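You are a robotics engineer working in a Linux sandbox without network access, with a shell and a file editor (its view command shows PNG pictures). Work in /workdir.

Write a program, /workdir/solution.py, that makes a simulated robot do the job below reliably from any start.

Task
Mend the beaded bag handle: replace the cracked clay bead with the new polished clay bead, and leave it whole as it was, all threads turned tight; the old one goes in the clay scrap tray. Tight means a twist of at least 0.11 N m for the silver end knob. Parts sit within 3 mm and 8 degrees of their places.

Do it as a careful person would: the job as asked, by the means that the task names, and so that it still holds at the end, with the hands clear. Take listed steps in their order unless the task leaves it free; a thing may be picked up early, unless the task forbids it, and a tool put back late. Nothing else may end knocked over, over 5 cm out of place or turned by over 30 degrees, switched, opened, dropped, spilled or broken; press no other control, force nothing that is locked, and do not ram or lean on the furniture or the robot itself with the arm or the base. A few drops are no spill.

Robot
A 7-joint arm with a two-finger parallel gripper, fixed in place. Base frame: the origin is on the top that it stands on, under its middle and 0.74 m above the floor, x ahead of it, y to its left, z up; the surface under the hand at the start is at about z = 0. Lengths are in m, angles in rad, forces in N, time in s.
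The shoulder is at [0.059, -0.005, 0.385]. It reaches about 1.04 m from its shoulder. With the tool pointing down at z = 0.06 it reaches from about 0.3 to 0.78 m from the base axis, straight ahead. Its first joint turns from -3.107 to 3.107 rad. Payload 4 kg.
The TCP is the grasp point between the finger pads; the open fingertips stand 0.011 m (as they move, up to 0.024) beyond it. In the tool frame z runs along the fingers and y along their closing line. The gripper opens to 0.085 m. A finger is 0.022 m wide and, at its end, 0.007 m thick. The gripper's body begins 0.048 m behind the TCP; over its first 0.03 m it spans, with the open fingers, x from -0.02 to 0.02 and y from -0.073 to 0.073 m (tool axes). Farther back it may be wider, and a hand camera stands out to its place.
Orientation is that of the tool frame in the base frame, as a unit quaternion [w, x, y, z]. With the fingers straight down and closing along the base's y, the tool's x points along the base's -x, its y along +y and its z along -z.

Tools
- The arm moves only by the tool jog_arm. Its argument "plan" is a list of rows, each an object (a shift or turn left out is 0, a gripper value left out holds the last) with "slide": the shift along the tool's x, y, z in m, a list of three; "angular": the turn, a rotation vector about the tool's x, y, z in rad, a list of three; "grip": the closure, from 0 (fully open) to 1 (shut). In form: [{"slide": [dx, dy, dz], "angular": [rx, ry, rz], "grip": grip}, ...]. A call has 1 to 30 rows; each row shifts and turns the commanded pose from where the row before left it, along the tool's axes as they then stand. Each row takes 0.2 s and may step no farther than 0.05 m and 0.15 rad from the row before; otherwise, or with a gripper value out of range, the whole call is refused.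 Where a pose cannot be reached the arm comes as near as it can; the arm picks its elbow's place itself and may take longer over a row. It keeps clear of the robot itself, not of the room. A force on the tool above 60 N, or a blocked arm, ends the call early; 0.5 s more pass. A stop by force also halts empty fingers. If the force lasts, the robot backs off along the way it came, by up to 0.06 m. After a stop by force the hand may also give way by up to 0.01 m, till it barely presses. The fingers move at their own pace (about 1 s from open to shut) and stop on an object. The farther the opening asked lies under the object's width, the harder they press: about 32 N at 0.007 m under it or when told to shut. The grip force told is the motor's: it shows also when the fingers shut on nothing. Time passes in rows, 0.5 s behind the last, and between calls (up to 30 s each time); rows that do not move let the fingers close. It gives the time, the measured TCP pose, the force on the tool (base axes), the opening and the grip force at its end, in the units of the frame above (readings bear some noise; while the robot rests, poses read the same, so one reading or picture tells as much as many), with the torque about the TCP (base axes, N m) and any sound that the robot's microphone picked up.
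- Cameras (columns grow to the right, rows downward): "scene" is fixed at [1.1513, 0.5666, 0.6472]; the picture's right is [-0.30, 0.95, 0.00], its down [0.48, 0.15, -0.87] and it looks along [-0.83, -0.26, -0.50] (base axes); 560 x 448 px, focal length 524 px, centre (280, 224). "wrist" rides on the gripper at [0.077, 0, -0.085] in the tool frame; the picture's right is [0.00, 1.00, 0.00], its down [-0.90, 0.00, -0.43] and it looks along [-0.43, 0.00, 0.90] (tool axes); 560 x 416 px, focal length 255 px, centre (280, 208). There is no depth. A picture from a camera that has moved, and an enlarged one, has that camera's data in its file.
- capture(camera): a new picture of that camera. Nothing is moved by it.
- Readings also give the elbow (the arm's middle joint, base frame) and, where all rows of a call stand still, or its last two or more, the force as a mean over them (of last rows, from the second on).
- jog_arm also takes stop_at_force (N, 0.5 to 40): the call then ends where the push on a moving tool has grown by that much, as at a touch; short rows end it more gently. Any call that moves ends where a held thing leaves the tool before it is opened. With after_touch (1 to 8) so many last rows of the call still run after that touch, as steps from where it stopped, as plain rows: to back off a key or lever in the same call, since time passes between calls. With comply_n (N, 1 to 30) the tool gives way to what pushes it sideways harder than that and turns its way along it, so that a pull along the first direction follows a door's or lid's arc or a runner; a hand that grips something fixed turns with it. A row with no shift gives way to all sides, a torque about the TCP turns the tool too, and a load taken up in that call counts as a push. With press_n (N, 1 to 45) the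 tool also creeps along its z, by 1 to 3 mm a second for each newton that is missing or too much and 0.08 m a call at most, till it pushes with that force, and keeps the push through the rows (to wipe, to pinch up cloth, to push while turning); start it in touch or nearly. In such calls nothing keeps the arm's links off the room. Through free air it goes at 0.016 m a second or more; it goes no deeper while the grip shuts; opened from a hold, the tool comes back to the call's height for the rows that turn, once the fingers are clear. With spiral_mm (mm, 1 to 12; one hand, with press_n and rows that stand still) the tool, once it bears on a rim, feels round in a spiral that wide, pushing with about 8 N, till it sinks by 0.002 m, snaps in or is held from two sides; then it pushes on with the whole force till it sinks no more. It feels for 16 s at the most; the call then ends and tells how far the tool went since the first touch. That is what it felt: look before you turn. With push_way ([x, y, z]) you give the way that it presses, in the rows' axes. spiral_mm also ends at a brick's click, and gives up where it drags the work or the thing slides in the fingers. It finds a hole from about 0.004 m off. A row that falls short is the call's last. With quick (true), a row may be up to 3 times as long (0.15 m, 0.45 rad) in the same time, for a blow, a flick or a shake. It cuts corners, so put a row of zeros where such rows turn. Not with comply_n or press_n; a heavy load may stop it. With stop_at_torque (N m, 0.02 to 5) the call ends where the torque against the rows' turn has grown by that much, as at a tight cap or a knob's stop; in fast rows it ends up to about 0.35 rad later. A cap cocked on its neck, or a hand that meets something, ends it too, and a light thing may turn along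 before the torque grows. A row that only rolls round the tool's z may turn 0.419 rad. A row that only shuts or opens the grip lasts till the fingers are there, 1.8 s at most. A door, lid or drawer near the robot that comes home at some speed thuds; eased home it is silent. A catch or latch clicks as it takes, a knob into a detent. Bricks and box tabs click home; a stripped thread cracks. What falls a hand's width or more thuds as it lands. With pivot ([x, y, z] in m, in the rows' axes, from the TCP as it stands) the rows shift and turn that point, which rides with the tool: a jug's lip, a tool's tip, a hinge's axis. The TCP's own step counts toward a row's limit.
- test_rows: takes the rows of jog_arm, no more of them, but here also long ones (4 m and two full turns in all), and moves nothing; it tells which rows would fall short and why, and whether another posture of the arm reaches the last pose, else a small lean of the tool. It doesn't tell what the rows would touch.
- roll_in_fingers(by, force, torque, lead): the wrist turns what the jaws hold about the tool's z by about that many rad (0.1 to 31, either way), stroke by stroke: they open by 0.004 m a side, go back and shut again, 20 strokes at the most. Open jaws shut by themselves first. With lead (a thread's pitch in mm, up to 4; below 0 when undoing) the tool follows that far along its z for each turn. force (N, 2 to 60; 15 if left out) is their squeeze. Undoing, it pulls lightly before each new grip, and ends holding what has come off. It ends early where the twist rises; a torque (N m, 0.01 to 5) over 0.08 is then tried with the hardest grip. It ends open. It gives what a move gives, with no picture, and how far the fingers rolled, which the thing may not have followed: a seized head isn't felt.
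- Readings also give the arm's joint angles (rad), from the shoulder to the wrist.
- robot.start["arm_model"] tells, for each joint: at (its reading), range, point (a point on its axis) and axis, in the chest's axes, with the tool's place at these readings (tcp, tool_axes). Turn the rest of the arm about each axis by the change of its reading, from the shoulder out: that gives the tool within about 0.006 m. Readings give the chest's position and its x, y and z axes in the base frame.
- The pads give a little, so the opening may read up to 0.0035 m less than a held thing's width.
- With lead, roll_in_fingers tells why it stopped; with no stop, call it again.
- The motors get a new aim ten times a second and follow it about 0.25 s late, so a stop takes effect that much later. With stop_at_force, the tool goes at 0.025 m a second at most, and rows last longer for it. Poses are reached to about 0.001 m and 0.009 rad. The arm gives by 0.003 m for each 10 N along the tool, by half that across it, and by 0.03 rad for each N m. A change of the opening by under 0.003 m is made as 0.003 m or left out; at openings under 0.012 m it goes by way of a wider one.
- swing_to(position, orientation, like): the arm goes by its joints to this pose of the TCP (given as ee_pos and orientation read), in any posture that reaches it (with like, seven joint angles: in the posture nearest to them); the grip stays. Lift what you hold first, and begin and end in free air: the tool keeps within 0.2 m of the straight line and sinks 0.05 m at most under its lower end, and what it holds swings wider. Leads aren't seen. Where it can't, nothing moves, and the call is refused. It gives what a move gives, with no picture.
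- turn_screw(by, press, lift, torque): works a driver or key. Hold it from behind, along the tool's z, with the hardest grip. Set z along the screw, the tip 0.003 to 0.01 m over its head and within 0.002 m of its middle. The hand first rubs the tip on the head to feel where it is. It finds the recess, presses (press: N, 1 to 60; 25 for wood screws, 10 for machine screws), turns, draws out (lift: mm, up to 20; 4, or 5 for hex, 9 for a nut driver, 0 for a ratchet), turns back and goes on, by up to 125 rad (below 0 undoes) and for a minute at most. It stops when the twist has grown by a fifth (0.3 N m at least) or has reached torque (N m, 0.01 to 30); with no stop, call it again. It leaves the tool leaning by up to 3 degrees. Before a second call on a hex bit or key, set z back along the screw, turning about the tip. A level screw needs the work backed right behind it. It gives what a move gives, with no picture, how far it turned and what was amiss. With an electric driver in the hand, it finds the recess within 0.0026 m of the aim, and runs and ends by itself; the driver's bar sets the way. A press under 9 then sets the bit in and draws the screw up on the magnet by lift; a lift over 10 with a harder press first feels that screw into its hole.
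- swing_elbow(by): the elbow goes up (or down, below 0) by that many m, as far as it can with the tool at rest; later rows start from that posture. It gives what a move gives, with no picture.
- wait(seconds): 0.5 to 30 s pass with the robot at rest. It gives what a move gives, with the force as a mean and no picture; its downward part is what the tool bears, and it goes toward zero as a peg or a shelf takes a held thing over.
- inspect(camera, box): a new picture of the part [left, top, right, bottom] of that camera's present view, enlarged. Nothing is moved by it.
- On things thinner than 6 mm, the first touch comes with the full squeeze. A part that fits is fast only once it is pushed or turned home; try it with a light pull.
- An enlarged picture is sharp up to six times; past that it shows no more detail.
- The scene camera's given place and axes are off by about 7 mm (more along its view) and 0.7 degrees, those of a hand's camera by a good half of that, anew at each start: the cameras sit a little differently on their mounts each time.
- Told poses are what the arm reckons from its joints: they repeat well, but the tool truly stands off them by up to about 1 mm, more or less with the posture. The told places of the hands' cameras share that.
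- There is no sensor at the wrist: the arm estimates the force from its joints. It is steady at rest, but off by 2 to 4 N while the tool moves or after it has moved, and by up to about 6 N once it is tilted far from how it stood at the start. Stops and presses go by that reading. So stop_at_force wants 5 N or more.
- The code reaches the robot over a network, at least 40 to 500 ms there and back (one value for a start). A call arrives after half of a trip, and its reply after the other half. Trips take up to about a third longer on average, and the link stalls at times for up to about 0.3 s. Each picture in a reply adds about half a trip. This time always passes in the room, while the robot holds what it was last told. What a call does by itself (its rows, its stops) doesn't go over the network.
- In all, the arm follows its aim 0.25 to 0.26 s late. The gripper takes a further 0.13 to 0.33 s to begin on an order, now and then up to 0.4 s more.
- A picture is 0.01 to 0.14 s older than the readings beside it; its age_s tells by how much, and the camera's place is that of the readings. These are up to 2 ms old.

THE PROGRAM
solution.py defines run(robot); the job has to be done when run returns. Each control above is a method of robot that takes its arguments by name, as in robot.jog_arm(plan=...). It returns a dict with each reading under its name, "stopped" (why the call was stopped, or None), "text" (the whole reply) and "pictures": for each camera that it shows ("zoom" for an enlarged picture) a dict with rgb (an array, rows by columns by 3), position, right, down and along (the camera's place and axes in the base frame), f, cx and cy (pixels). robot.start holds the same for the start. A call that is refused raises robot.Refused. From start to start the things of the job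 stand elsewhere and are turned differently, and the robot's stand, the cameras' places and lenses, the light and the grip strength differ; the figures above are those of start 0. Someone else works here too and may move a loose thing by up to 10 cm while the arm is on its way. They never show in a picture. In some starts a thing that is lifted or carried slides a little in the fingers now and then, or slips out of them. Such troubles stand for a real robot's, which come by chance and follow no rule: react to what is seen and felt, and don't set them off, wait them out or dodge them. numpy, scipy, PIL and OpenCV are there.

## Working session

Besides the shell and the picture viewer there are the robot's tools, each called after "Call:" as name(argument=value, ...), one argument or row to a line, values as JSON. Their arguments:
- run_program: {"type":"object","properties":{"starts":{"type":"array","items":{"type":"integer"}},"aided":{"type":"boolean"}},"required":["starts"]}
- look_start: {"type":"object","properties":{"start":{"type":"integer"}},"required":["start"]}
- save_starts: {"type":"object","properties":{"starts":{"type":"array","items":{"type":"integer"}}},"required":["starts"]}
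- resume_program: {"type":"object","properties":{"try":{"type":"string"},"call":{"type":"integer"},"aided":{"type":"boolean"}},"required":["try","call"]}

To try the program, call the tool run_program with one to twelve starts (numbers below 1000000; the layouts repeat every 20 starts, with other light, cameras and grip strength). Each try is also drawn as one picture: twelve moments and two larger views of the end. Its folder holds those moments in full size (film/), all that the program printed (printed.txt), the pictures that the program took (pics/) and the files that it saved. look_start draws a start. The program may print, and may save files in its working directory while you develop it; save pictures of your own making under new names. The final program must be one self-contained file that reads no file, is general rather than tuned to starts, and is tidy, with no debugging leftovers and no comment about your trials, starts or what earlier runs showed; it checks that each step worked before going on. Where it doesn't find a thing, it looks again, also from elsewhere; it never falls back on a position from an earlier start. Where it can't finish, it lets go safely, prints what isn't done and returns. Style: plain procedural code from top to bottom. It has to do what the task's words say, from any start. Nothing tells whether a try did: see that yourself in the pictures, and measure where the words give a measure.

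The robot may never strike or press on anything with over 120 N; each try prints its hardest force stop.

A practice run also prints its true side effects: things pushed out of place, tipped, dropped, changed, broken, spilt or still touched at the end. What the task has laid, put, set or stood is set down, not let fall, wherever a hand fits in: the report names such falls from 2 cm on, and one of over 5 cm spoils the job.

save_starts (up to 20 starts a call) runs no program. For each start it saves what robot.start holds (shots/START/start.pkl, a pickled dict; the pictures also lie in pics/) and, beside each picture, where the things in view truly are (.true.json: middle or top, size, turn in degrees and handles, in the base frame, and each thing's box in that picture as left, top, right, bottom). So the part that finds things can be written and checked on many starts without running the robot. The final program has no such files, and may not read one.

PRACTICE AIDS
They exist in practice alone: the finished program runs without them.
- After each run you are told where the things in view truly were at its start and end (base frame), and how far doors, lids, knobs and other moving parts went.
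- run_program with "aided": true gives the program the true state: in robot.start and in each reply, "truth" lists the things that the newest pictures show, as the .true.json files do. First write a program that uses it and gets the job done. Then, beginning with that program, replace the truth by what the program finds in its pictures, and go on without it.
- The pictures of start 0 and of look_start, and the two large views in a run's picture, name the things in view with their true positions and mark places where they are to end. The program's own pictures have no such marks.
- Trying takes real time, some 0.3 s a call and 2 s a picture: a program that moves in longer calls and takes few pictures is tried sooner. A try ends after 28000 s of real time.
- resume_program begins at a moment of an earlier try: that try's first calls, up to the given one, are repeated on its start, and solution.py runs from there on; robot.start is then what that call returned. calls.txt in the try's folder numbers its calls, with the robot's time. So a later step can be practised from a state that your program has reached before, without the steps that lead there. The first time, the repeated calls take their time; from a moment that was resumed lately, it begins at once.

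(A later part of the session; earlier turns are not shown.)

View /workdir/tmp/a.png

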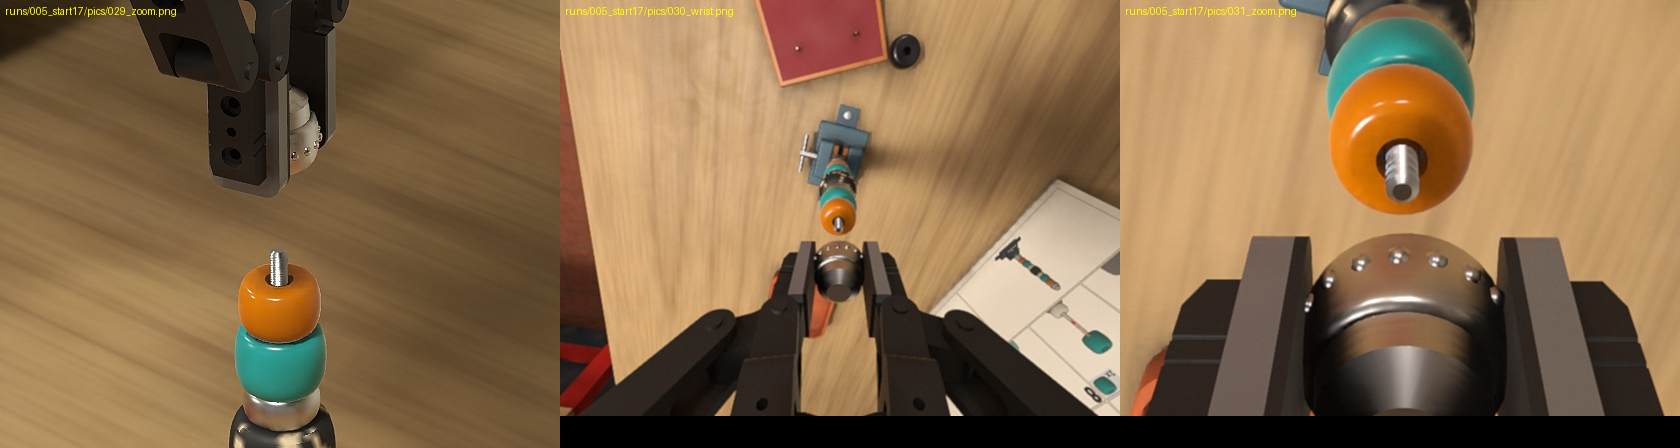

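```bash
cd /workdir; cat > lib1.py <<'E'
import numpy as np
from scipy.spatial.transform import Rotation as Rot
S={}
def rot(r):
    w,x,y,z=r['orientation']; return Rot.from_quat([x,y,z,w]).as_matrix()
def down(yaw,tilt=0):
    return (Rot.from_euler('z',yaw)*Rot.from_euler('y',np.pi+tilt)).as_matrix()
def yaw_of(R): return np.arctan2(-R[0,1],R[1,1])
def proj(p,X):
    d=np.asarray(X)-np.asarray(p['position']); z=d@np.asarray(p['along'])
    return np.stack([p['cx']+p['f']*(d@np.asarray(p['right']))/z,p['cy']+p['f']*(d@np.asarray(p['down']))/z],-1)
def pos(): return np.array(S['r']['ee_pos'])
def G(w): return float(np.clip(1-w/0.085,0,1))
def jog(rows,**kw):
    S['r']=S['robot'].jog_arm(plan=rows,**kw); return S['r']
def go(P,R=None,w=None,step=0.04,**kw):
    P=np.array(P,float);p0=pos();R0=rot(S['r'])
    if R is None:R=R0
    rv=Rot.from_matrix(R0.T@R).as_rotvec()
    n=int(max(1,np.ceil(np.linalg.norm(P-p0)/step),np.ceil(np.linalg.norm(rv)/0.14)))
    rows=[];Rc=R0
    for i in range(n):
        row={'slide':(Rc.T@(P-p0)/n).tolist(),'angular':(rv/n).tolist()}
        if w is not None:row['grip']=G(w)
        rows.append(row);Rc=Rc@Rot.from_rotvec(rv/n).as_matrix()
    for i in range(0,n,30): r=jog(rows[i:i+30],**kw)
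    return r
def err(P,R): return np.round((pos()-P)*1000,1),np.round(Rot.from_matrix(R.T@rot(S['r'])).as_rotvec()*1000)
def fine(P,R,n=3,v=False):
    for i in range(n):
        if v: print('  err',*err(P,R))
        if np.linalg.norm(pos()-P)<.0003 and Rot.from_matrix(R.T@rot(S['r'])).magnitude()<.005: break
        go(P,R)
    if v: print('  fin',*err(P,R))
def grip(w): return jog([{'grip':G(w)}])
def zoom(cam,X,h):
    if cam=='scene':
        if 'sc' not in S: S['sc']=S['robot'].capture(camera='scene')['pictures']['scene']
        pic=S['sc']; H,W=448,560
    else:
        R=rot(S['r']); pic=dict(position=pos()+R@[.077,0,-.085],right=R[:,1],down=R@[-.903,0,-.43],along=R@[-.43,0,.903],f=255.1,cx=280,cy=208); H,W=416,560
    u,v=proj(pic,X); hv=h*H/W
    u=np.clip(u,h,W-h); v=np.clip(v,hv,H-hv)
    return S['robot'].inspect(camera=cam,box=[int(u-h),int(v-hv),int(u+h),int(v+hv)])
def brief(tag,r=None):
    r=r or S['r']
    print(tag,'|',' ; '.join(l for l in r['text'].split('\n') if not l.startswith(('chest','elbow','joint a','joints a','truth','orient'))).replace('grip_width','w').replace('grasp_force','gf').replace('ee_pos','p'))
def tr(r,names,zmin=-1):
    for t in r.get('truth',[]):
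        if any(n in t['name'] for n in names) and 'centre' in t and not (.05<t['centre'][2]<.1): print('   T',t['name'],t.get('centre'),t.get('yaw'),t.get('tilt'))
E
cat lib1.py > solution.py; cat >> solution.py <<'E'
def run(robot):
    S['robot']=robot; S['r']=robot.start
    A=np.array([.5,-.155,0]); Z=np.array([0,0,1.])
    go(A+Z*.26,down(-1.2)); go(A+Z*.26,down(-2.4)); R=down(-2.4)
    spots=[np.array([x,-.28,0]) for x in (.46,.52,.58,.64)]
    def park(sp,ztcp,name):
        go(sp+Z*.25,R); go(sp+Z*(ztcp+.008),R); fine(sp+Z*(ztcp+.008),R)
        r=go(sp+Z*(ztcp-.004),R,step=.002,stop_at_force=6); brief('down '+name)
        grip(.045); go(sp+Z*.08,R); tr(zoom('wrist',sp+Z*.01,50),[name]); go(sp+Z*.25,R)
    park(spots[0],.0225,'knob')
    for (name,foot,top,d),sp in zip([('amber',.16,.176,.024),('turq',.14,.16,.027),('spacer',.129,.14,.023),('cracked',.103,.129,.032)],spots[1:]+[np.array([.72,-.155,.005])]):
        z=max(foot+.0255,.140)
        go(A+Z*.25,R,w=.045); go(A+Z*.215,R); fine(A+Z*.215,R,v=True); zoom('wrist',A+Z*.17,60)
        go(A+Z*z,R,step=.01,stop_at_force=8); fine(A+Z*z,R,v=True); brief('at '+name); zoom('scene',A+Z*.16,47)
        grip(d-.008); brief('grip'); 
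        go(A+Z*(.195+z-foot),R,step=.01); brief('up'); tr(zoom('wrist',pos()-Z*.018,60),[name]); 
        go(A+Z*.25,R)
        park(sp,z-foot,name)
E
```

```text
(no output)
```

Call:
resume_program(
  try="runs/005_start17",
  call=20,
  aided=true,
)

```text
start 17: the program ran to its end; ended at 411 s after 110 calls; force stops 0; side effects: none; picture: runs/006_start17/film.png
truly, at the start (base frame, m): amber bead middle [0.5, -0.155, 0.064], turned 0.0 degrees; turquoise bead middle [0.5, -0.155, 0.082], turned 0.0 degrees; silver spacer bead middle [0.5, -0.155, 0.097], turned 0.0 degrees; polished clay bead middle [0.374, -0.116, 0.013], turned 83.0 degrees; silver spacer bead middle [0.5, -0.155, 0.134], turned 0.0 degrees; turquoise bead middle [0.5, -0.155, 0.15], turned 0.0 degrees; amber bead middle [0.5, -0.155, 0.168], turned 0.0 degrees; silver end knob middle [0.5, -0.155, 0.187], turned 0.0 degrees; cracked clay bead middle [0.5, -0.155, 0.116], turned 0.0 degrees; handle scrap top [0.74, -0.155, 0.005], turned 0.0 degrees
truly, at the end (base frame, m): amber bead middle [0.5, -0.155, 0.064], turned 0.0 degrees; turquoise bead middle [0.5, -0.155, 0.082], turned 0.0 degrees; silver spacer bead middle [0.5, -0.155, 0.097], turned 0.0 degrees; polished clay bead middle [0.374, -0.116, 0.013], turned 83.0 degrees; silver spacer bead middle [0.641, -0.28, 0.006], turned 4.0 degrees; turquoise bead middle [0.581, -0.28, 0.01], turned 1.0 degrees; amber bead middle [0.519, -0.281, 0.008], turned 2.0 degrees; silver end knob middle [0.46, -0.281, 0.012], turned 7.0 degrees; cracked clay bead middle [0.721, -0.156, 0.018], turned 1.0 degrees; handle scrap top [0.74, -0.155, 0.005], turned 0.0 degrees; clay scrap tray middle [0.74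, -0.155, 0.013], turned 0.0 degrees; leaflet middle [0.684, 0.168, 0.133], turned -15.0 degrees
, 0.1663] ; force: [0.2, 0.8, -0.2] ; mean force: [0.31, 0.76, -0.07] ; moment: [-0.01, 0.02, -0.16] ; w: 0.0259 ; gf: 21.4
up | t: 333.8 ; p: [0.5002, -0.155, 0.2205] ; force: [-0.2, -2.1, -1.3] ; moment: [0.41, 0.15, -0.34] ; w: 0.0259 ; gf: 21.3
   T turquoise bead [0.501, -0.155, 0.204] 1.0 0
down turq | t: 345.0 ; p: [0.5798, -0.28, 0.0267] ; force: [0.1, -0.1, -0.3] ; moment: [0.14, 0.26, -0.08] ; w: 0.0259 ; gf: 21.7 ; stopped in row 7: the force on the tool changed by as much as was asked; the commanded pose now lies on the row's line, as far along as the tool got
   T turquoise bead [0.581, -0.28, 0.01] 1.0 0
  err [ 1.1  0.5 -0.5] [0. 0. 1.]
  err [-0.4 -0.6 -0.4] [ 4. -0.  1.]
  err [-1.1  0.4  0.7] [ 3. -1.  1.]
  fin [ 0.6  0.4 -0.4] [-6. -2.  1.]
  err [ 0.  -0.6 -0.2] [ 1. -2.  1.]
  err [-0.4 -0.2  0.1] [2. 1. 1.]
  err [0.4 0.8 0.4] [2. 1. 1.]
  fin [ 0.  -0.6  0.4] [2. 1. 1.]
at spacer | t: 362.3 ; p: [0.5, -0.1556, 0.1549] ; force: [-0.2, -0.7, -0.7] ; moment: [0.21, 0.14, -0.17] ; w: 0.0446 ; gf: 0.0
grip | t: 364.6 ; p: [0.4999, -0.1555, 0.1549] ; force: [-0.7, -0.4, -0.7] ; mean force: [-0.7, -0.43, -0.49] ; moment: [0.19, 0.07, -0.18] ; w: 0.022 ; gf: 21.0
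up | t: 366.8 ; p: [0.5001, -0.1544, 0.2207] ; force: [-0.1, -0.7, 0.2] ; moment: [0.25, 0.07, -0.44] ; w: 0.022 ; gf: 21.3
   T silver spacer bead [0.5, -0.155, 0.2] 3.0 0
down spacer | t: 376.7 ; p: [0.6409, -0.2799, 0.0257] ; force: [-1.8, -0.6, 6.8] ; moment: [0.49, 0.1, -0.2] ; w: 0.022 ; gf: 21.0
   T silver spacer bead [0.641, -0.28, 0.006] 4.0 0
  err [0.5 0.3 0.8] [ 2.  1. -1.]
  err [-0.7 -0.1 -0.8] [ 3. -1. -1.]
  err [1.  0.1 0.3] [ 3. -1. -1.]
  fin [-0.1 -0.5  0.1] [-4. -1. -1.]
  err [-0.4  0.3 -0.5] [-3. -3. -1.]
  err [0.  0.8 0. ] [ 3.  8. 10.]
  err [ 0.2 -0.1  0.6] [ 5. -2.  1.]
  fin [ 0.3  0.  -0.7] [-6. -2. -1.]
at cracked | t: 393.9 ; p: [0.5003, -0.155, 0.1393] ; force: [-0.4, -1.3, -0.4] ; moment: [-0.01, -0.01, -0.12] ; w: 0.0454 ; gf: 0.0
grip | t: 396.0 ; p: [0.5003, -0.1549, 0.1393] ; force: [0.1, -1.0, -0.8] ; mean force: [-0.02, -0.97, -0.8] ; moment: [-0.02, 0.13, -0.05] ; w: 0.0313 ; gf: 21.6
up | t: 398.7 ; p: [0.4997, -0.1543, 0.2332] ; force: [-0.6, -1.2, 0.3] ; moment: [0.16, 0.07, -0.07] ; w: 0.0313 ; gf: 21.2
   T cracked clay bead [0.5, -0.155, 0.209] 0.0 1
down cracked | t: 405.8 ; p: [0.7213, -0.1552, 0.0418] ; force: [-0.9, -0.3, 4.4] ; moment: [0.14, 0.02, -0.11] ; w: 0.0313 ; gf: 21.3
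   T cracked clay bead [0.721, -0.156, 0.018] 1.0 0
```

```bash
cd /workdir; R=$(ls -d runs/* | tail -1); echo $R; cat runs/005_start17/calls.txt | tail -12; ls $R/pics/*.png | wc -l
```

```text
runs/006_start17
12 177.7 s inspect
13 178.0 s capture
14 217.7 s roll_in_fingers
15 217.9 s inspect
16 257.9 s roll_in_fingers
17 258.1 s inspect
18 267.9 s roll_in_fingers
19 268.1 s inspect
20 270.1 s jog_arm
21 270.3 s inspect
22 270.6 s capture
23 270.9 s inspect
18
```

```bash
cd /workdir; R=runs/006_start17; ls $R/pics/*.png | xargs -n1 basename | tr '\n' ' '; python3 - <<'E'
import glob
from PIL import Image,ImageDraw
fs=sorted(glob.glob('runs/006_start17/pics/*zoom.png'))
M=Image.new('RGB',(400*5,300*4))
for j,f in enumerate(fs):
    im=Image.open(f).convert('RGB'); im.thumbnail((400,300)); ImageDraw.Draw(im).text((5,5),f[-12:],fill='yellow'); M.paste(im,((j%5)*400,(j//5)*300))
M.save('tmp/a.png')
E
tail -2 $R/calls.txt
```

```text
042_zoom.png 050_zoom.png 055_scene.png 056_zoom.png 059_zoom.png 070_zoom.png 077_zoom.png 082_zoom.png 086_zoom.png 096_zoom.png 104_zoom.png 109_zoom.png 112_zoom.png 123_zoom.png 130_zoom.png 136_zoom.png 139_zoom.png 146_zoom.png 129 408.9 s inspect
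130 410.7 s jog_arm
```

View /workdir/tmp/a.png

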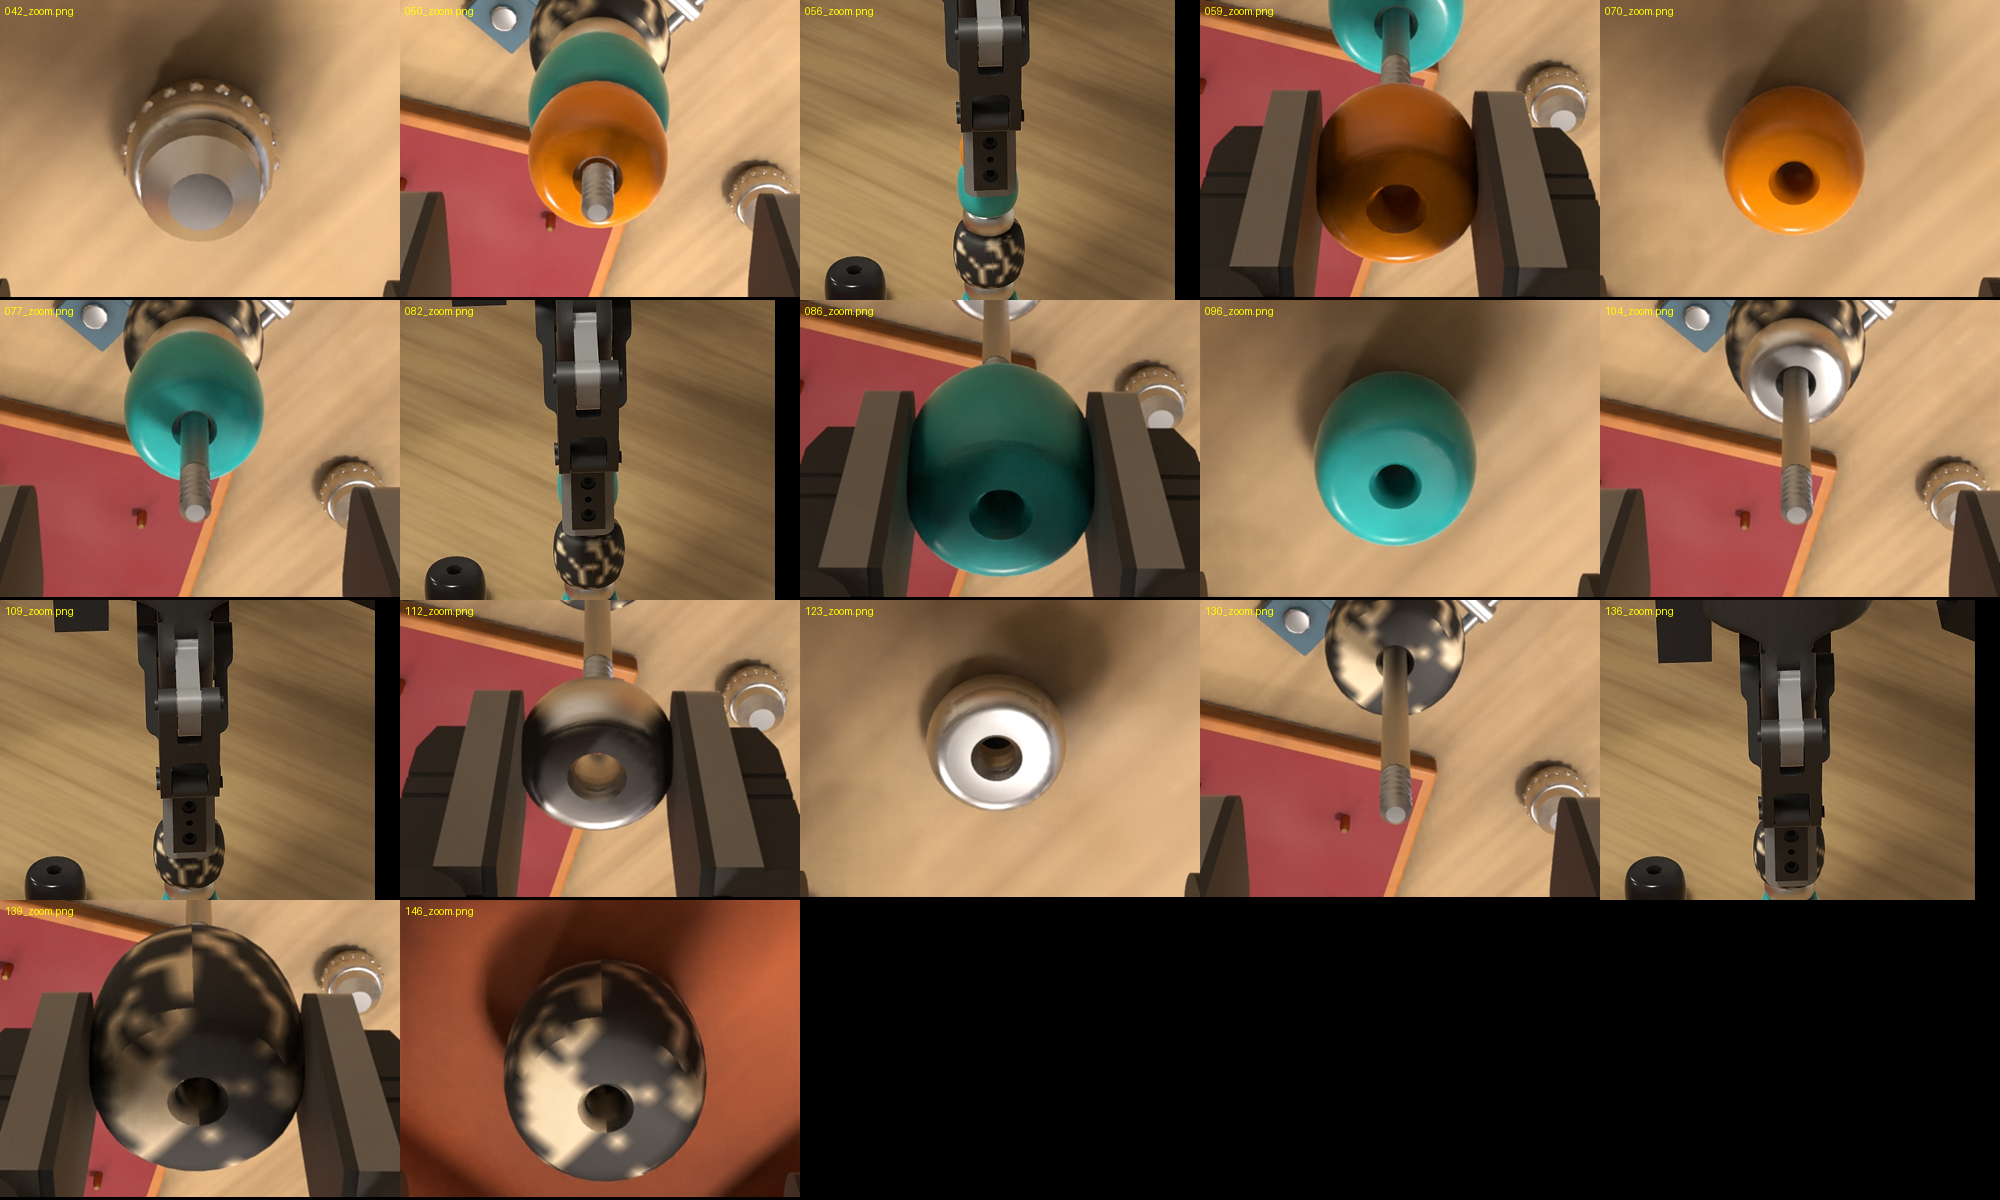

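```bash
cd /workdir; cat lib1.py > solution.py; cat >> solution.py <<'E'
def run(robot):
    S['robot']=robot; S['r']=robot.start
    A=np.array([.5,-.155,0]); Z=np.array([0,0,1.])
    R=down(-2.4)
    go(A+Z*.25,R); p=pos()
    for row in [[0,0,0]]*3+[[.0003,0,0]]*4+[[-.0003,0,0]]*4+[[0,.001,0],[0,-.001,0]]*2+[[0,0,.02],[0,0,-.02]]*2:
        jog([{'slide':row}]); print(row,np.round(R.T@(pos()-p)*1000,1),np.round(Rot.from_matrix(R.T@rot(S['r'])).as_rotvec()*1000))
    items=[('polished',(.374,-.116),.103,.026,.032,0.002),('spacer',(.641,-.28),.129,.011,.023,0.003),('turq',(.581,-.28),.14,.02,.027,0.004),('amber',(.519,-.281),.16,.016,.024,0.0015),('knob',(.46,-.281),.176,.023,.025,0)]
    for name,xy,foot,h,d,off in items:
        sp=np.array([*xy,0]); hold=.0255 if name!='polished' else .036
        go(sp+Z*.25,R,w=.045); go(sp+Z*.08,R); zoom('wrist',sp+Z*.01,50); go(sp+Z*hold,R,step=.01); grip(d-.008)
        go(sp+Z*.25,R); B=A+[off,0,0]
        go(B+Z*(hold+.192),R); fine(B+Z*(hold+.192),R,n=1); tr(zoom('wrist',pos()-Z*.018,60),[name])
        r=go(B+Z*(hold+.178),R,step=.002,stop_at_force=6); brief('probe '+name); print('   foot',pos()[2]-hold)
        if name=='knob': break
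        if r['stopped']:
            r=jog([{}]*3,press_n=8,spiral_mm=5); brief('spiral'); print('   foot',pos()[2]-hold)
        go(A+Z*(hold+foot+.006),R,step=.005,stop_at_force=10); brief('slid')
        go(A+Z*(hold+foot-.002),R,step=.002,stop_at_force=6); brief('seat'); grip(.045)
        go(A+Z*.25,R); tr(zoom('wrist',A+Z*.16,60),[name])
    tr(zoom('scene',A+Z*.18,47),['knob'])
E
```

```text
(no output)
```

Call:
resume_program(
  try="runs/006_start17",
  call=130,
  aided=true,
)

```text
start 17: the program ran to its end; ended at 550 s after 94 calls; force stops 0; side effects: handle knob is still touched; picture: runs/007_start17/film.png
truly, at the start (base frame, m): amber bead middle [0.5, -0.155, 0.064], turned 0.0 degrees; turquoise bead middle [0.5, -0.155, 0.082], turned 0.0 degrees; silver spacer bead middle [0.5, -0.155, 0.097], turned 0.0 degrees; polished clay bead middle [0.374, -0.116, 0.013], turned 83.0 degrees; silver spacer bead middle [0.5, -0.155, 0.134], turned 0.0 degrees; turquoise bead middle [0.5, -0.155, 0.15], turned 0.0 degrees; amber bead middle [0.5, -0.155, 0.168], turned 0.0 degrees; silver end knob middle [0.5, -0.155, 0.187], turned 0.0 degrees; cracked clay bead middle [0.5, -0.155, 0.116], turned 0.0 degrees; handle scrap top [0.74, -0.155, 0.005], turned 0.0 degrees
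truly, at the end (base frame, m): amber bead middle [0.5, -0.155, 0.064], turned 0.0 degrees; turquoise bead middle [0.5, -0.155, 0.082], turned 0.0 degrees; silver spacer bead middle [0.5, -0.155, 0.097], turned 0.0 degrees; polished clay bead middle [0.5, -0.156, 0.116], turned 82.0 degrees; silver spacer bead middle [0.501, -0.155, 0.134], turned 2.0 degrees; turquoise bead middle [0.5, -0.155, 0.15], turned 3.0 degrees; amber bead middle [0.501, -0.155, 0.168], turned 3.0 degrees; silver end knob middle [0.5, -0.155, 0.192], turned 7.0 degrees; cracked clay bead middle [0.721, -0.156, 0.018], turned 1.0 degrees; handle scrap top [0.74, -0.155, 0.005], turned 0.0 degrees; bead board middle [0.318, -0.23, 0.011], turned 27.0 degrees; clay scrap tray middle [0.74, -0.155, 0.013], turned 0.0 degrees; leaflet middle [0.684, 0.168, 0.133], turned -15.0 degrees
04, -0.0578] ; stopped in row 3: it sank and bears again, or is held from two sides; the commanded pose is now the measured one
   foot 0.12760000000000002
slid | t: 477.3 ; p: [0.4994, -0.1547, 0.1597] ; force: [-0.8, -1.2, -0.7] ; moment: [0.21, 0.04, -0.41] ; w: 0.0216 ; gf: 20.0
seat | t: 479.0 ; p: [0.5, -0.1549, 0.1532] ; force: [-3.1, -1.9, 0.6] ; moment: [0.13, -0.04, -0.26] ; w: 0.0216 ; gf: 20.5
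   T silver spacer bead [0.501, -0.155, 0.134] 2.0 0
   T turquoise bead [0.504, -0.156, 0.202] 2.0 1
probe turq | t: 497.8 ; p: [0.5043, -0.1557, 0.2117] ; force: [-0.1, -0.2, -0.4] ; moment: [0.16, 0.03, -0.16] ; w: 0.0256 ; gf: 20.9 ; stopped in row 7: the force on the tool changed by as much as was asked; the commanded pose now lies on the row's line, as far along as the tool got
   foot 0.1862
spiral | t: 506.5 ; p: [0.4997, -0.1547, 0.1656] ; force: [-0.3, -0.8, -0.1] ; mean force: [0.09, -1.25, 4.77] ; moment: [0.2, 0.0, 0.17] ; w: 0.0256 ; gf: 20.8 ; the tool went since the first touch: [-0.0048, 0.0008, -0.046] ; stopped in row 3: it sank and bears again, or is held from two sides; the commanded pose is now the measured one
   foot 0.1401
slid | t: 507.6 ; p: [0.4999, -0.155, 0.1713] ; force: [-0.1, -0.7, -0.2] ; moment: [-0.06, 0.0, -0.21] ; w: 0.0256 ; gf: 20.6
seat | t: 509.1 ; p: [0.5004, -0.1549, 0.1656] ; force: [-1.8, -2.1, 3.6] ; moment: [0.33, -0.02, -0.11] ; w: 0.0256 ; gf: 20.8
   T turquoise bead [0.5, -0.155, 0.15] 3.0 0
   T amber bead [0.502, -0.155, 0.2] 2.0 0
probe amber | t: 527.4 ; p: [0.5005, -0.1546, 0.2035] ; force: [-2.1, -3.0, 2.3] ; moment: [0.28, 0.39, -0.11] ; w: 0.0227 ; gf: 20.9
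   foot 0.178
slid | t: 528.8 ; p: [0.5003, -0.1555, 0.1913] ; force: [-2.3, 0.7, -0.1] ; moment: [0.09, 0.29, 0.05] ; w: 0.0227 ; gf: 20.8
seat | t: 530.5 ; p: [0.5001, -0.155, 0.1851] ; force: [-0.7, -1.7, 0.5] ; moment: [0.45, -0.04, 0.01] ; w: 0.0227 ; gf: 21.5 ; stopped in row 4: the force on the tool changed by as much as was asked; the commanded pose now lies on the row's line, as far along as the tool got
   T amber bead [0.501, -0.155, 0.168] 3.0 0
   T silver end knob [0.5, -0.155, 0.204] 7.0 0
probe knob | t: 549.7 ; p: [0.4998, -0.1549, 0.2061] ; force: [0.7, -1.4, 0.7] ; moment: [0.31, 0.41, 0.11] ; w: 0.0238 ; gf: 21.2 ; stopped in row 8: the force on the tool changed by as much as was asked; the commanded pose now lies on the row's line, as far along as the tool got
   foot 0.1806
   T silver end knob [0.5, -0.155, 0.192] 7.0 0
```

```bash
cd /workdir; R=$(ls -d runs/* | tail -1); echo $R; head -c 4800 $R/printed.txt | sed 's/the force on the tool changed.*/FORCE/'; tail -1 $R/calls.txt
```

```text
runs/007_start17
[0, 0, 0] [0.1 0.1 0.1] [ 1. -2.  1.]
[0, 0, 0] [0.1 0.1 0.1] [ 1. -2.  1.]
[0, 0, 0] [0.1 0.1 0.1] [ 1. -2.  1.]
[0.0003, 0, 0] [0.1 0.1 0.1] [ 1. -2.  1.]
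[0.0003, 0, 0] [ 1.1  0.2 -0.1] [ 1. -2.  1.]
[0.0003, 0, 0] [ 1.1  0.2 -0. ] [ 1. -2.  1.]
[0.0003, 0, 0] [ 1.1  0.3 -0.1] [ 1. -2.  1.]
[-0.0003, 0, 0] [ 1.1  0.3 -0.1] [ 1. -2.  1.]
[-0.0003, 0, 0] [ 1.1  0.3 -0.1] [ 1. -2.  1.]
[-0.0003, 0, 0] [0.3 0.3 0.1] [ 1. -2.  1.]
[-0.0003, 0, 0] [ 0.4  0.3 -0. ] [ 1. -2.  1.]
[0, 0.001, 0] [0.2 1.4 0.1] [ 1. -2.  1.]
[0, -0.001, 0] [0.2 0.2 0.3] [ 1. -2.  1.]
[0, 0.001, 0] [0.3 1.5 0.2] [ 1. -2.  1.]
[0, -0.001, 0] [0.1 0.2 0.3] [ 1. -2.  1.]
[0, 0, 0.02] [ 0.   0.  19.8] [ 1. -2.  1.]
[0, 0, -0.02] [ 0.2  0.4 -0.4] [-2. -1.  3.]
[0, 0, 0.02] [ 0.4  0.5 20. ] [ 1. -2.  1.]
[0, 0, -0.02] [ 0.3  0.3 -0.3] [ 1. -2.  3.]
   T polished clay bead [0.502, -0.156, 0.205] 83.0 0
probe polished | t: 444.6 ; p: [0.5014, -0.1548, 0.2143] ; force: [-0.9, 0.4, 0.8] ; moment: [-0.03, 0.14, -0.21] ; w: 0.031 ; gf: 21.1
   foot 0.1783
slid | t: 448.1 ; p: [0.5008, -0.1548, 0.1441] ; force: [-0.4, -0.5, 1.6] ; moment: [-0.01, -0.07, 0.05] ; w: 0.0302 ; gf: 20.7
seat | t: 449.6 ; p: [0.4998, -0.1552, 0.1392] ; force: [-0.9, -0.4, 5.2] ; moment: [0.02, -0.26, -0.11] ; w: 0.0302 ; gf: 20.9
   T polished clay bead [0.5, -0.156, 0.116] 82.0 0
   T silver spacer bead [0.504, -0.155, 0.197] 4.0 0
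probe spacer | t: 468.3 ; p: [0.5037, -0.155, 0.211] ; force: [-0.2, -2.6, -0.6] ; moment: [0.6, -0.07, -0.11] ; w: 0.022 ; gf: 21.0 ; stopped in row 7: FORCE
   foot 0.1855
spiral | t: 476.2 ; p: [0.5001, -0.1547, 0.1531] ; force: [-1.2, -1.5, 1.7] ; mean force: [-0.49, -1.14, 3.63] ; moment: [0.31, -0.17, -0.09] ; w: 0.0216 ; gf: 21.5 ; the tool went since the first touch: [-0.0039, 0.0004, -0.0578] ; stopped in row 3: it sank and bears again, or is held from two sides; the commanded pose is now the measured one
   foot 0.12760000000000002
slid | t: 477.3 ; p: [0.4994, -0.1547, 0.1597] ; force: [-0.8, -1.2, -0.7] ; moment: [0.21, 0.04, -0.41] ; w: 0.0216 ; gf: 20.0
seat | t: 479.0 ; p: [0.5, -0.1549, 0.1532] ; force: [-3.1, -1.9, 0.6] ; moment: [0.13, -0.04, -0.26] ; w: 0.0216 ; gf: 20.5
   T silver spacer bead [0.501, -0.155, 0.134] 2.0 0
   T turquoise bead [0.504, -0.156, 0.202] 2.0 1
probe turq | t: 497.8 ; p: [0.5043, -0.1557, 0.2117] ; force: [-0.1, -0.2, -0.4] ; moment: [0.16, 0.03, -0.16] ; w: 0.0256 ; gf: 20.9 ; stopped in row 7: FORCE
   foot 0.1862
spiral | t: 506.5 ; p: [0.4997, -0.1547, 0.1656] ; force: [-0.3, -0.8, -0.1] ; mean force: [0.09, -1.25, 4.77] ; moment: [0.2, 0.0, 0.17] ; w: 0.0256 ; gf: 20.8 ; the tool went since the first touch: [-0.0048, 0.0008, -0.046] ; stopped in row 3: it sank and bears again, or is held from two sides; the commanded pose is now the measured one
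   foot 0.1401
slid | t: 507.6 ; p: [0.4999, -0.155, 0.1713] ; force: [-0.1, -0.7, -0.2] ; moment: [-0.06, 0.0, -0.21] ; w: 0.0256 ; gf: 20.6
seat | t: 509.1 ; p: [0.5004, -0.1549, 0.1656] ; force: [-1.8, -2.1, 3.6] ; moment: [0.33, -0.02, -0.11] ; w: 0.0256 ; gf: 20.8
   T turquoise bead [0.5, -0.155, 0.15] 3.0 0
   T amber bead [0.502, -0.155, 0.2] 2.0 0
probe amber | t: 527.4 ; p: [0.5005, -0.1546, 0.2035] ; force: [-2.1, -3.0, 2.3] ; moment: [0.28, 0.39, -0.11] ; w: 0.0227 ; gf: 20.9
   foot 0.178
slid | t: 528.8 ; p: [0.5003, -0.1555, 0.1913] ; force: [-2.3, 0.7, -0.1] ; moment: [0.09, 0.29, 0.05] ; w: 0.0227 ; gf: 20.8
seat | t: 530.5 ; p: [0.5001, -0.155, 0.1851] ; force: [-0.7, -1.7, 0.5] ; moment: [0.45, -0.04, 0.01] ; w: 0.0227 ; gf: 21.5 ; stopped in row 4: FORCE
   T amber bead [0.501, -0.155, 0.168] 3.0 0
   T silver end knob [0.5, -0.155, 0.204] 7.0 0
probe knob | t: 549.7 ; p: [0.4998, -0.1549, 0.2061] ; force: [0.7, -1.4, 0.7] ; moment: [0.31, 0.41, 0.11] ; w: 0.0238 ; gf: 21.2 ; stopped in row 8: FORCE
   foot 0.1806
   T silver end knob [0.5, -0.155, 0.192] 7.0 0
224 550.2 s inspect
```

```bash
cd /workdir; cat lib1.py > solution.py; cat >> solution.py <<'E'
def run(robot):
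    S['robot']=robot; S['r']=robot.start
    A=np.array([.5,-.155,0]); Z=np.array([0,0,1.])
    def j7(): return S['r']['joint angles'][6]
    grip(.017)
    for k in range(5):
        n=int((j7()+2.8)/.4)
        jog([{'angular':[0,0,.4]}]*n,press_n=4,stop_at_torque=.25); brief('turn %d'%n); print(S['r']['joint angles'])
        grip(.034); tr(zoom('scene',A+Z*.18,47),['knob'])
        n=int((2.8-j7())/.4)
        jog([{'angular':[0,0,-.4]}]*n); brief('back'); grip(.017)
    for k in range(3):
        r=S['r']=robot.roll_in_fingers(by=12,lead=.8,torque=.15); brief('roll'); tr(zoom('scene',A+Z*.18,47),['knob'])
        if r['stopped']: break
E
```

```text
(no output)
```

Call:
resume_program(
  try="runs/007_start17",
  call=224,
  aided=true,
)

```text
start 17: the program ran to its end; ended at 716 s after 31 calls; force stops 0; side effects: none; picture: runs/008_start17/film.png
truly, at the start (base frame, m): amber bead middle [0.5, -0.155, 0.064], turned 0.0 degrees; turquoise bead middle [0.5, -0.155, 0.082], turned 0.0 degrees; silver spacer bead middle [0.5, -0.155, 0.097], turned 0.0 degrees; polished clay bead middle [0.374, -0.116, 0.013], turned 83.0 degrees; silver spacer bead middle [0.5, -0.155, 0.134], turned 0.0 degrees; turquoise bead middle [0.5, -0.155, 0.15], turned 0.0 degrees; amber bead middle [0.5, -0.155, 0.168], turned 0.0 degrees; silver end knob middle [0.5, -0.155, 0.187], turned 0.0 degrees; cracked clay bead middle [0.5, -0.155, 0.116], turned 0.0 degrees; handle scrap top [0.74, -0.155, 0.005], turned 0.0 degrees
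truly, at the end (base frame, m): amber bead middle [0.5, -0.155, 0.064], turned 0.0 degrees; turquoise bead middle [0.5, -0.155, 0.082], turned 0.0 degrees; silver spacer bead middle [0.5, -0.155, 0.097], turned 0.0 degrees; polished clay bead middle [0.5, -0.156, 0.116], turned 81.0 degrees; silver spacer bead middle [0.5, -0.156, 0.134], turned 0.0 degrees; turquoise bead middle [0.5, -0.156, 0.15], turned 0.0 degrees; amber bead middle [0.5, -0.155, 0.168], turned 57.0 degrees; silver end knob middle [0.5, -0.155, 0.187], turned 17.0 degrees; cracked clay bead middle [0.721, -0.156, 0.018], turned 1.0 degrees; handle scrap top [0.74, -0.155, 0.005], turned 0.0 degrees; bead board middle [0.318, -0.23, 0.011], turned 27.0 degrees; clay scrap tray middle [0.74, -0.155, 0.013], turned 0.0 degrees; leaflet middle [0.684, 0.168, 0.133], turned -15.0 degrees
turn 9 | t: 557.4 ; p: [0.5003, -0.1546, 0.2052] ; force: [-1.8, -0.3, 3.7] ; moment: [0.08, -0.1, 0.01] ; w: 0.0238 ; gf: 21.1
[0.082, 0.668, 0.656, 1.747, -0.508, 0.899, -2.065]
   T silver end knob [0.5, -0.155, 0.192] 160.0 0
back | t: 564.4 ; p: [0.5011, -0.1551, 0.2035] ; force: [-0.8, -1.5, -0.3] ; moment: [0.53, -0.11, 0.02] ; w: 0.0335 ; gf: 0.1
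turn 10 | t: 573.1 ; p: [0.5, -0.1543, 0.2024] ; force: [-1.9, -0.4, 5.7] ; moment: [0.14, 0.21, -0.22] ; w: 0.0241 ; gf: 20.9
[-0.459, 0.621, -0.178, 1.721, 0.136, 0.817, -1.836]
   T silver end knob [0.5, -0.155, 0.191] -69.0 0
back | t: 579.8 ; p: [0.5008, -0.1549, 0.2009] ; force: [-0.8, -2.6, 0.9] ; moment: [0.32, -0.08, -0.11] ; w: 0.0338 ; gf: 0.1
turn 11 | t: 590.2 ; p: [0.5002, -0.1542, 0.2003] ; force: [-2.6, 0.5, 3.1] ; moment: [0.39, 0.06, -0.06] ; w: 0.0241 ; gf: 21.0
[-0.536, 0.637, -0.295, 1.726, 0.236, 0.813, -1.92]
   T silver end knob [0.5, -0.155, 0.191] 38.0 0
back | t: 597.0 ; p: [0.5007, -0.1548, 0.1989] ; force: [-0.3, -0.6, -0.9] ; moment: [0.21, -0.04, -0.16] ; w: 0.0338 ; gf: 0.1
turn 11 | t: 607.5 ; p: [0.5002, -0.1542, 0.198] ; force: [-3.0, 0.3, 3.3] ; moment: [0.28, 0.07, -0.08] ; w: 0.0238 ; gf: 21.3
[-0.543, 0.644, -0.307, 1.723, 0.248, 0.815, -1.934]
   T silver end knob [0.5, -0.155, 0.19] 146.0 0
back | t: 614.1 ; p: [0.5007, -0.1545, 0.1957] ; force: [0.4, -0.5, -0.7] ; moment: [0.15, 0.05, -0.28] ; w: 0.0338 ; gf: 0.0
turn 11 | t: 618.7 ; p: [0.4998, -0.1551, 0.1969] ; force: [-2.0, -0.8, -0.3] ; moment: [-0.08, -0.07, -0.13] ; w: 0.0238 ; gf: 21.2 ; stopped in row 4: the torque grew by the amount asked; the commanded pose is now the measured one
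[-0.965, 0.941, -1.115, 1.709, 0.932, 1.124, 0.874]
   T silver end knob [0.5, -0.155, 0.19] 87.0 0
back | t: 622.5 ; p: [0.4999, -0.1551, 0.1969] ; force: [-0.3, 0.3, 0.7] ; moment: [-0.16, 0.05, -0.19] ; w: 0.0335 ; gf: 0.1
roll | t: 673.4 ; p: [0.5002, -0.1549, 0.1941] ; force: [-0.4, -1.6, -0.1] ; mean force: [-0.4, -1.61, -0.21] ; moment: [0.34, 0.05, -0.29] ; w: 0.0367 ; gf: 0.1 ; fingers rolled: 12.008 ; strokes: 5
   T silver end knob [0.5, -0.155, 0.188] 126.0 0
roll | t: 716.1 ; p: [0.5002, -0.1556, 0.1929] ; force: [-1.5, -2.1, 0.3] ; mean force: [-1.54, -2.11, 0.25] ; moment: [0.31, -0.04, -0.02] ; w: 0.0356 ; gf: 0.0 ; fingers rolled: 7.732 ; strokes: 5 ; stopped: the twist at the wrist rose to the torque asked for
   T silver end knob [0.5, -0.155, 0.187] 17.0 0
```

```bash
cd /workdir; R=$(ls -d runs/* | tail -1); echo $R; head -c 2500 $R/printed.txt | sed 's/the force on the tool changed.*/FORCE/'; tail -1 $R/calls.txt
```

```text
runs/008_start17
turn 9 | t: 557.4 ; p: [0.5003, -0.1546, 0.2052] ; force: [-1.8, -0.3, 3.7] ; moment: [0.08, -0.1, 0.01] ; w: 0.0238 ; gf: 21.1
[0.082, 0.668, 0.656, 1.747, -0.508, 0.899, -2.065]
   T silver end knob [0.5, -0.155, 0.192] 160.0 0
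back | t: 564.4 ; p: [0.5011, -0.1551, 0.2035] ; force: [-0.8, -1.5, -0.3] ; moment: [0.53, -0.11, 0.02] ; w: 0.0335 ; gf: 0.1
turn 10 | t: 573.1 ; p: [0.5, -0.1543, 0.2024] ; force: [-1.9, -0.4, 5.7] ; moment: [0.14, 0.21, -0.22] ; w: 0.0241 ; gf: 20.9
[-0.459, 0.621, -0.178, 1.721, 0.136, 0.817, -1.836]
   T silver end knob [0.5, -0.155, 0.191] -69.0 0
back | t: 579.8 ; p: [0.5008, -0.1549, 0.2009] ; force: [-0.8, -2.6, 0.9] ; moment: [0.32, -0.08, -0.11] ; w: 0.0338 ; gf: 0.1
turn 11 | t: 590.2 ; p: [0.5002, -0.1542, 0.2003] ; force: [-2.6, 0.5, 3.1] ; moment: [0.39, 0.06, -0.06] ; w: 0.0241 ; gf: 21.0
[-0.536, 0.637, -0.295, 1.726, 0.236, 0.813, -1.92]
   T silver end knob [0.5, -0.155, 0.191] 38.0 0
back | t: 597.0 ; p: [0.5007, -0.1548, 0.1989] ; force: [-0.3, -0.6, -0.9] ; moment: [0.21, -0.04, -0.16] ; w: 0.0338 ; gf: 0.1
turn 11 | t: 607.5 ; p: [0.5002, -0.1542, 0.198] ; force: [-3.0, 0.3, 3.3] ; moment: [0.28, 0.07, -0.08] ; w: 0.0238 ; gf: 21.3
[-0.543, 0.644, -0.307, 1.723, 0.248, 0.815, -1.934]
   T silver end knob [0.5, -0.155, 0.19] 146.0 0
back | t: 614.1 ; p: [0.5007, -0.1545, 0.1957] ; force: [0.4, -0.5, -0.7] ; moment: [0.15, 0.05, -0.28] ; w: 0.0338 ; gf: 0.0
turn 11 | t: 618.7 ; p: [0.4998, -0.1551, 0.1969] ; force: [-2.0, -0.8, -0.3] ; moment: [-0.08, -0.07, -0.13] ; w: 0.0238 ; gf: 21.2 ; stopped in row 4: the torque grew by the amount asked; the commanded pose is now the measured one
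[-0.965, 0.941, -1.115, 1.709, 0.932, 1.124, 0.874]
   T silver end knob [0.5, -0.155, 0.19] 87.0 0
back | t: 622.5 ; p: [0.4999, -0.1551, 0.1969] ; force: [-0.3, 0.3, 0.7] ; moment: [-0.16, 0.05, -0.19] ; w: 0.0335 ; gf: 0.1
roll | t: 673.4 ; p: [0.5002, -0.1549, 0.1941] ; force: [-0.4, -1.6, -0.1] ; mean force: [-0.4, -1.61, -0.21] ; moment: [0.34, 0.05, -0.29] ; w: 0.0367 ; gf: 0.1 ; fingers rolled: 12.008 ; strokes: 5
   T silver end knob [0.5, -0.155, 0.188] 126.0 0
roll | t: 716.1 ; p: [0.5002, -0.1556, 0.1929] ; force: [-1.5, -2.1, 0.3] ; mean force: [-1.54, -2.11, 0.25] ; moment: [0.31, -0.04, -0.02] ; w: 0.0356 ; gf: 0.0 ; fingers rolled: 7.732 ; strokes: 5 ; stopped: the twist at the wrist rose to the torque asked for
   T silver end knob [0.5, -0.155, 0.187] 17.0 0
255 716.3 s inspect
```

```bash
cd /workdir; cat lib1.py > solution.py; cat >> solution.py <<'E'
def run(robot):
    S['robot']=robot; S['r']=robot.start
    A=np.array([.5,-.155,0]); Z=np.array([0,0,1.])
    go(A+Z*.201)
    for tq in (.15,.2,.25,.3,.4,.5):
        r=S['r']=robot.roll_in_fingers(by=1.5,lead=.8,torque=tq); brief('roll %.2f'%tq); tr(zoom('scene',A+Z*.18,47),['knob','amber'])
E
```

```text
(no output)
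```

Call:
resume_program(
  try="runs/008_start17",
  call=255,
  aided=true,
)

```text
start 17: the program ran to its end; ended at 799 s after 14 calls; force stops 0; side effects: none; picture: runs/009_start17/film.png
truly, at the start (base frame, m): amber bead middle [0.5, -0.155, 0.064], turned 0.0 degrees; turquoise bead middle [0.5, -0.155, 0.082], turned 0.0 degrees; silver spacer bead middle [0.5, -0.155, 0.097], turned 0.0 degrees; polished clay bead middle [0.374, -0.116, 0.013], turned 83.0 degrees; silver spacer bead middle [0.5, -0.155, 0.134], turned 0.0 degrees; turquoise bead middle [0.5, -0.155, 0.15], turned 0.0 degrees; amber bead middle [0.5, -0.155, 0.168], turned 0.0 degrees; silver end knob middle [0.5, -0.155, 0.187], turned 0.0 degrees; cracked clay bead middle [0.5, -0.155, 0.116], turned 0.0 degrees; handle scrap top [0.74, -0.155, 0.005], turned 0.0 degrees
truly, at the end (base frame, m): amber bead middle [0.5, -0.155, 0.064], turned 0.0 degrees; turquoise bead middle [0.5, -0.155, 0.082], turned 0.0 degrees; silver spacer bead middle [0.5, -0.155, 0.097], turned 0.0 degrees; polished clay bead middle [0.5, -0.156, 0.116], turned 81.0 degrees; silver spacer bead middle [0.5, -0.156, 0.134], turned -1.0 degrees; turquoise bead middle [0.5, -0.156, 0.15], turned -1.0 degrees; amber bead middle [0.5, -0.155, 0.168], turned 57.0 degrees; silver end knob middle [0.5, -0.155, 0.187], turned -13.0 degrees; cracked clay bead middle [0.721, -0.156, 0.018], turned 1.0 degrees; handle scrap top [0.74, -0.155, 0.005], turned 0.0 degrees; bead board middle [0.318, -0.23, 0.011], turned 27.0 degrees; clay scrap tray middle [0.74, -0.155, 0.013], turned 0.0 degrees; leaflet middle [0.684, 0.168, 0.133], turned -15.0 degrees
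roll 0.15 | t: 729.0 ; p: [0.5001, -0.1548, 0.2004] ; force: [-1.2, -1.1, -0.9] ; mean force: [-1.19, -1.16, -0.87] ; moment: [0.18, -0.2, -0.29] ; w: 0.0356 ; gf: 0.1 ; fingers rolled: 0.035 ; strokes: 2 ; stopped: the twist at the wrist rose to the torque asked for
   T amber bead [0.5, -0.155, 0.168] 57.0 0
   T silver end knob [0.5, -0.155, 0.187] 4.0 0
roll 0.20 | t: 741.4 ; p: [0.4997, -0.1555, 0.2002] ; force: [0.3, -2.2, 0.2] ; mean force: [0.25, -2.34, 0.23] ; moment: [0.14, 0.08, -0.16] ; w: 0.0356 ; gf: 0.1 ; fingers rolled: 0.017 ; strokes: 2 ; stopped: the twist at the wrist rose to the torque asked for
   T amber bead [0.5, -0.155, 0.168] 57.0 0
   T silver end knob [0.5, -0.155, 0.187] -6.0 0
roll 0.25 | t: 753.5 ; p: [0.4995, -0.1557, 0.2] ; force: [0.0, -1.8, 0.1] ; mean force: [0.16, -1.84, 0.06] ; moment: [0.31, 0.04, -0.08] ; w: 0.036 ; gf: 0.1 ; fingers rolled: 0.035 ; strokes: 2 ; stopped: the twist at the wrist rose to the torque asked for
   T amber bead [0.5, -0.155, 0.168] 57.0 0
   T silver end knob [0.5, -0.155, 0.187] -11.0 0
roll 0.30 | t: 767.3 ; p: [0.4994, -0.1553, 0.1995] ; force: [-0.6, -1.6, -0.1] ; mean force: [-0.57, -1.61, -0.19] ; moment: [0.2, -0.11, -0.25] ; w: 0.036 ; gf: 0.0 ; fingers rolled: 0.628 ; strokes: 2 ; stopped: the twist at the wrist rose to the torque asked for
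   T amber bead [0.5, -0.155, 0.168] 57.0 0
   T silver end knob [0.5, -0.155, 0.187] -12.0 0
roll 0.40 | t: 783.0 ; p: [0.4999, -0.155, 0.199] ; force: [-0.9, -0.8, -1.3] ; mean force: [-1.07, -0.6, -1.27] ; moment: [0.24, -0.07, -0.27] ; w: 0.036 ; gf: 0.0 ; fingers rolled: 1.501 ; strokes: 2
   T amber bead [0.5, -0.155, 0.168] 57.0 0
   T silver end knob [0.5, -0.155, 0.187] -13.0 0
roll 0.50 | t: 798.3 ; p: [0.4997, -0.155, 0.1988] ; force: [-0.3, -1.5, 0.3] ; mean force: [-0.27, -1.48, 0.18] ; moment: [0.35, -0.09, -0.11] ; w: 0.0364 ; gf: 0.0 ; fingers rolled: 1.501 ; strokes: 2
   T amber bead [0.5, -0.155, 0.168] 57.0 0
   T silver end knob [0.5, -0.155, 0.187] -13.0 0
```

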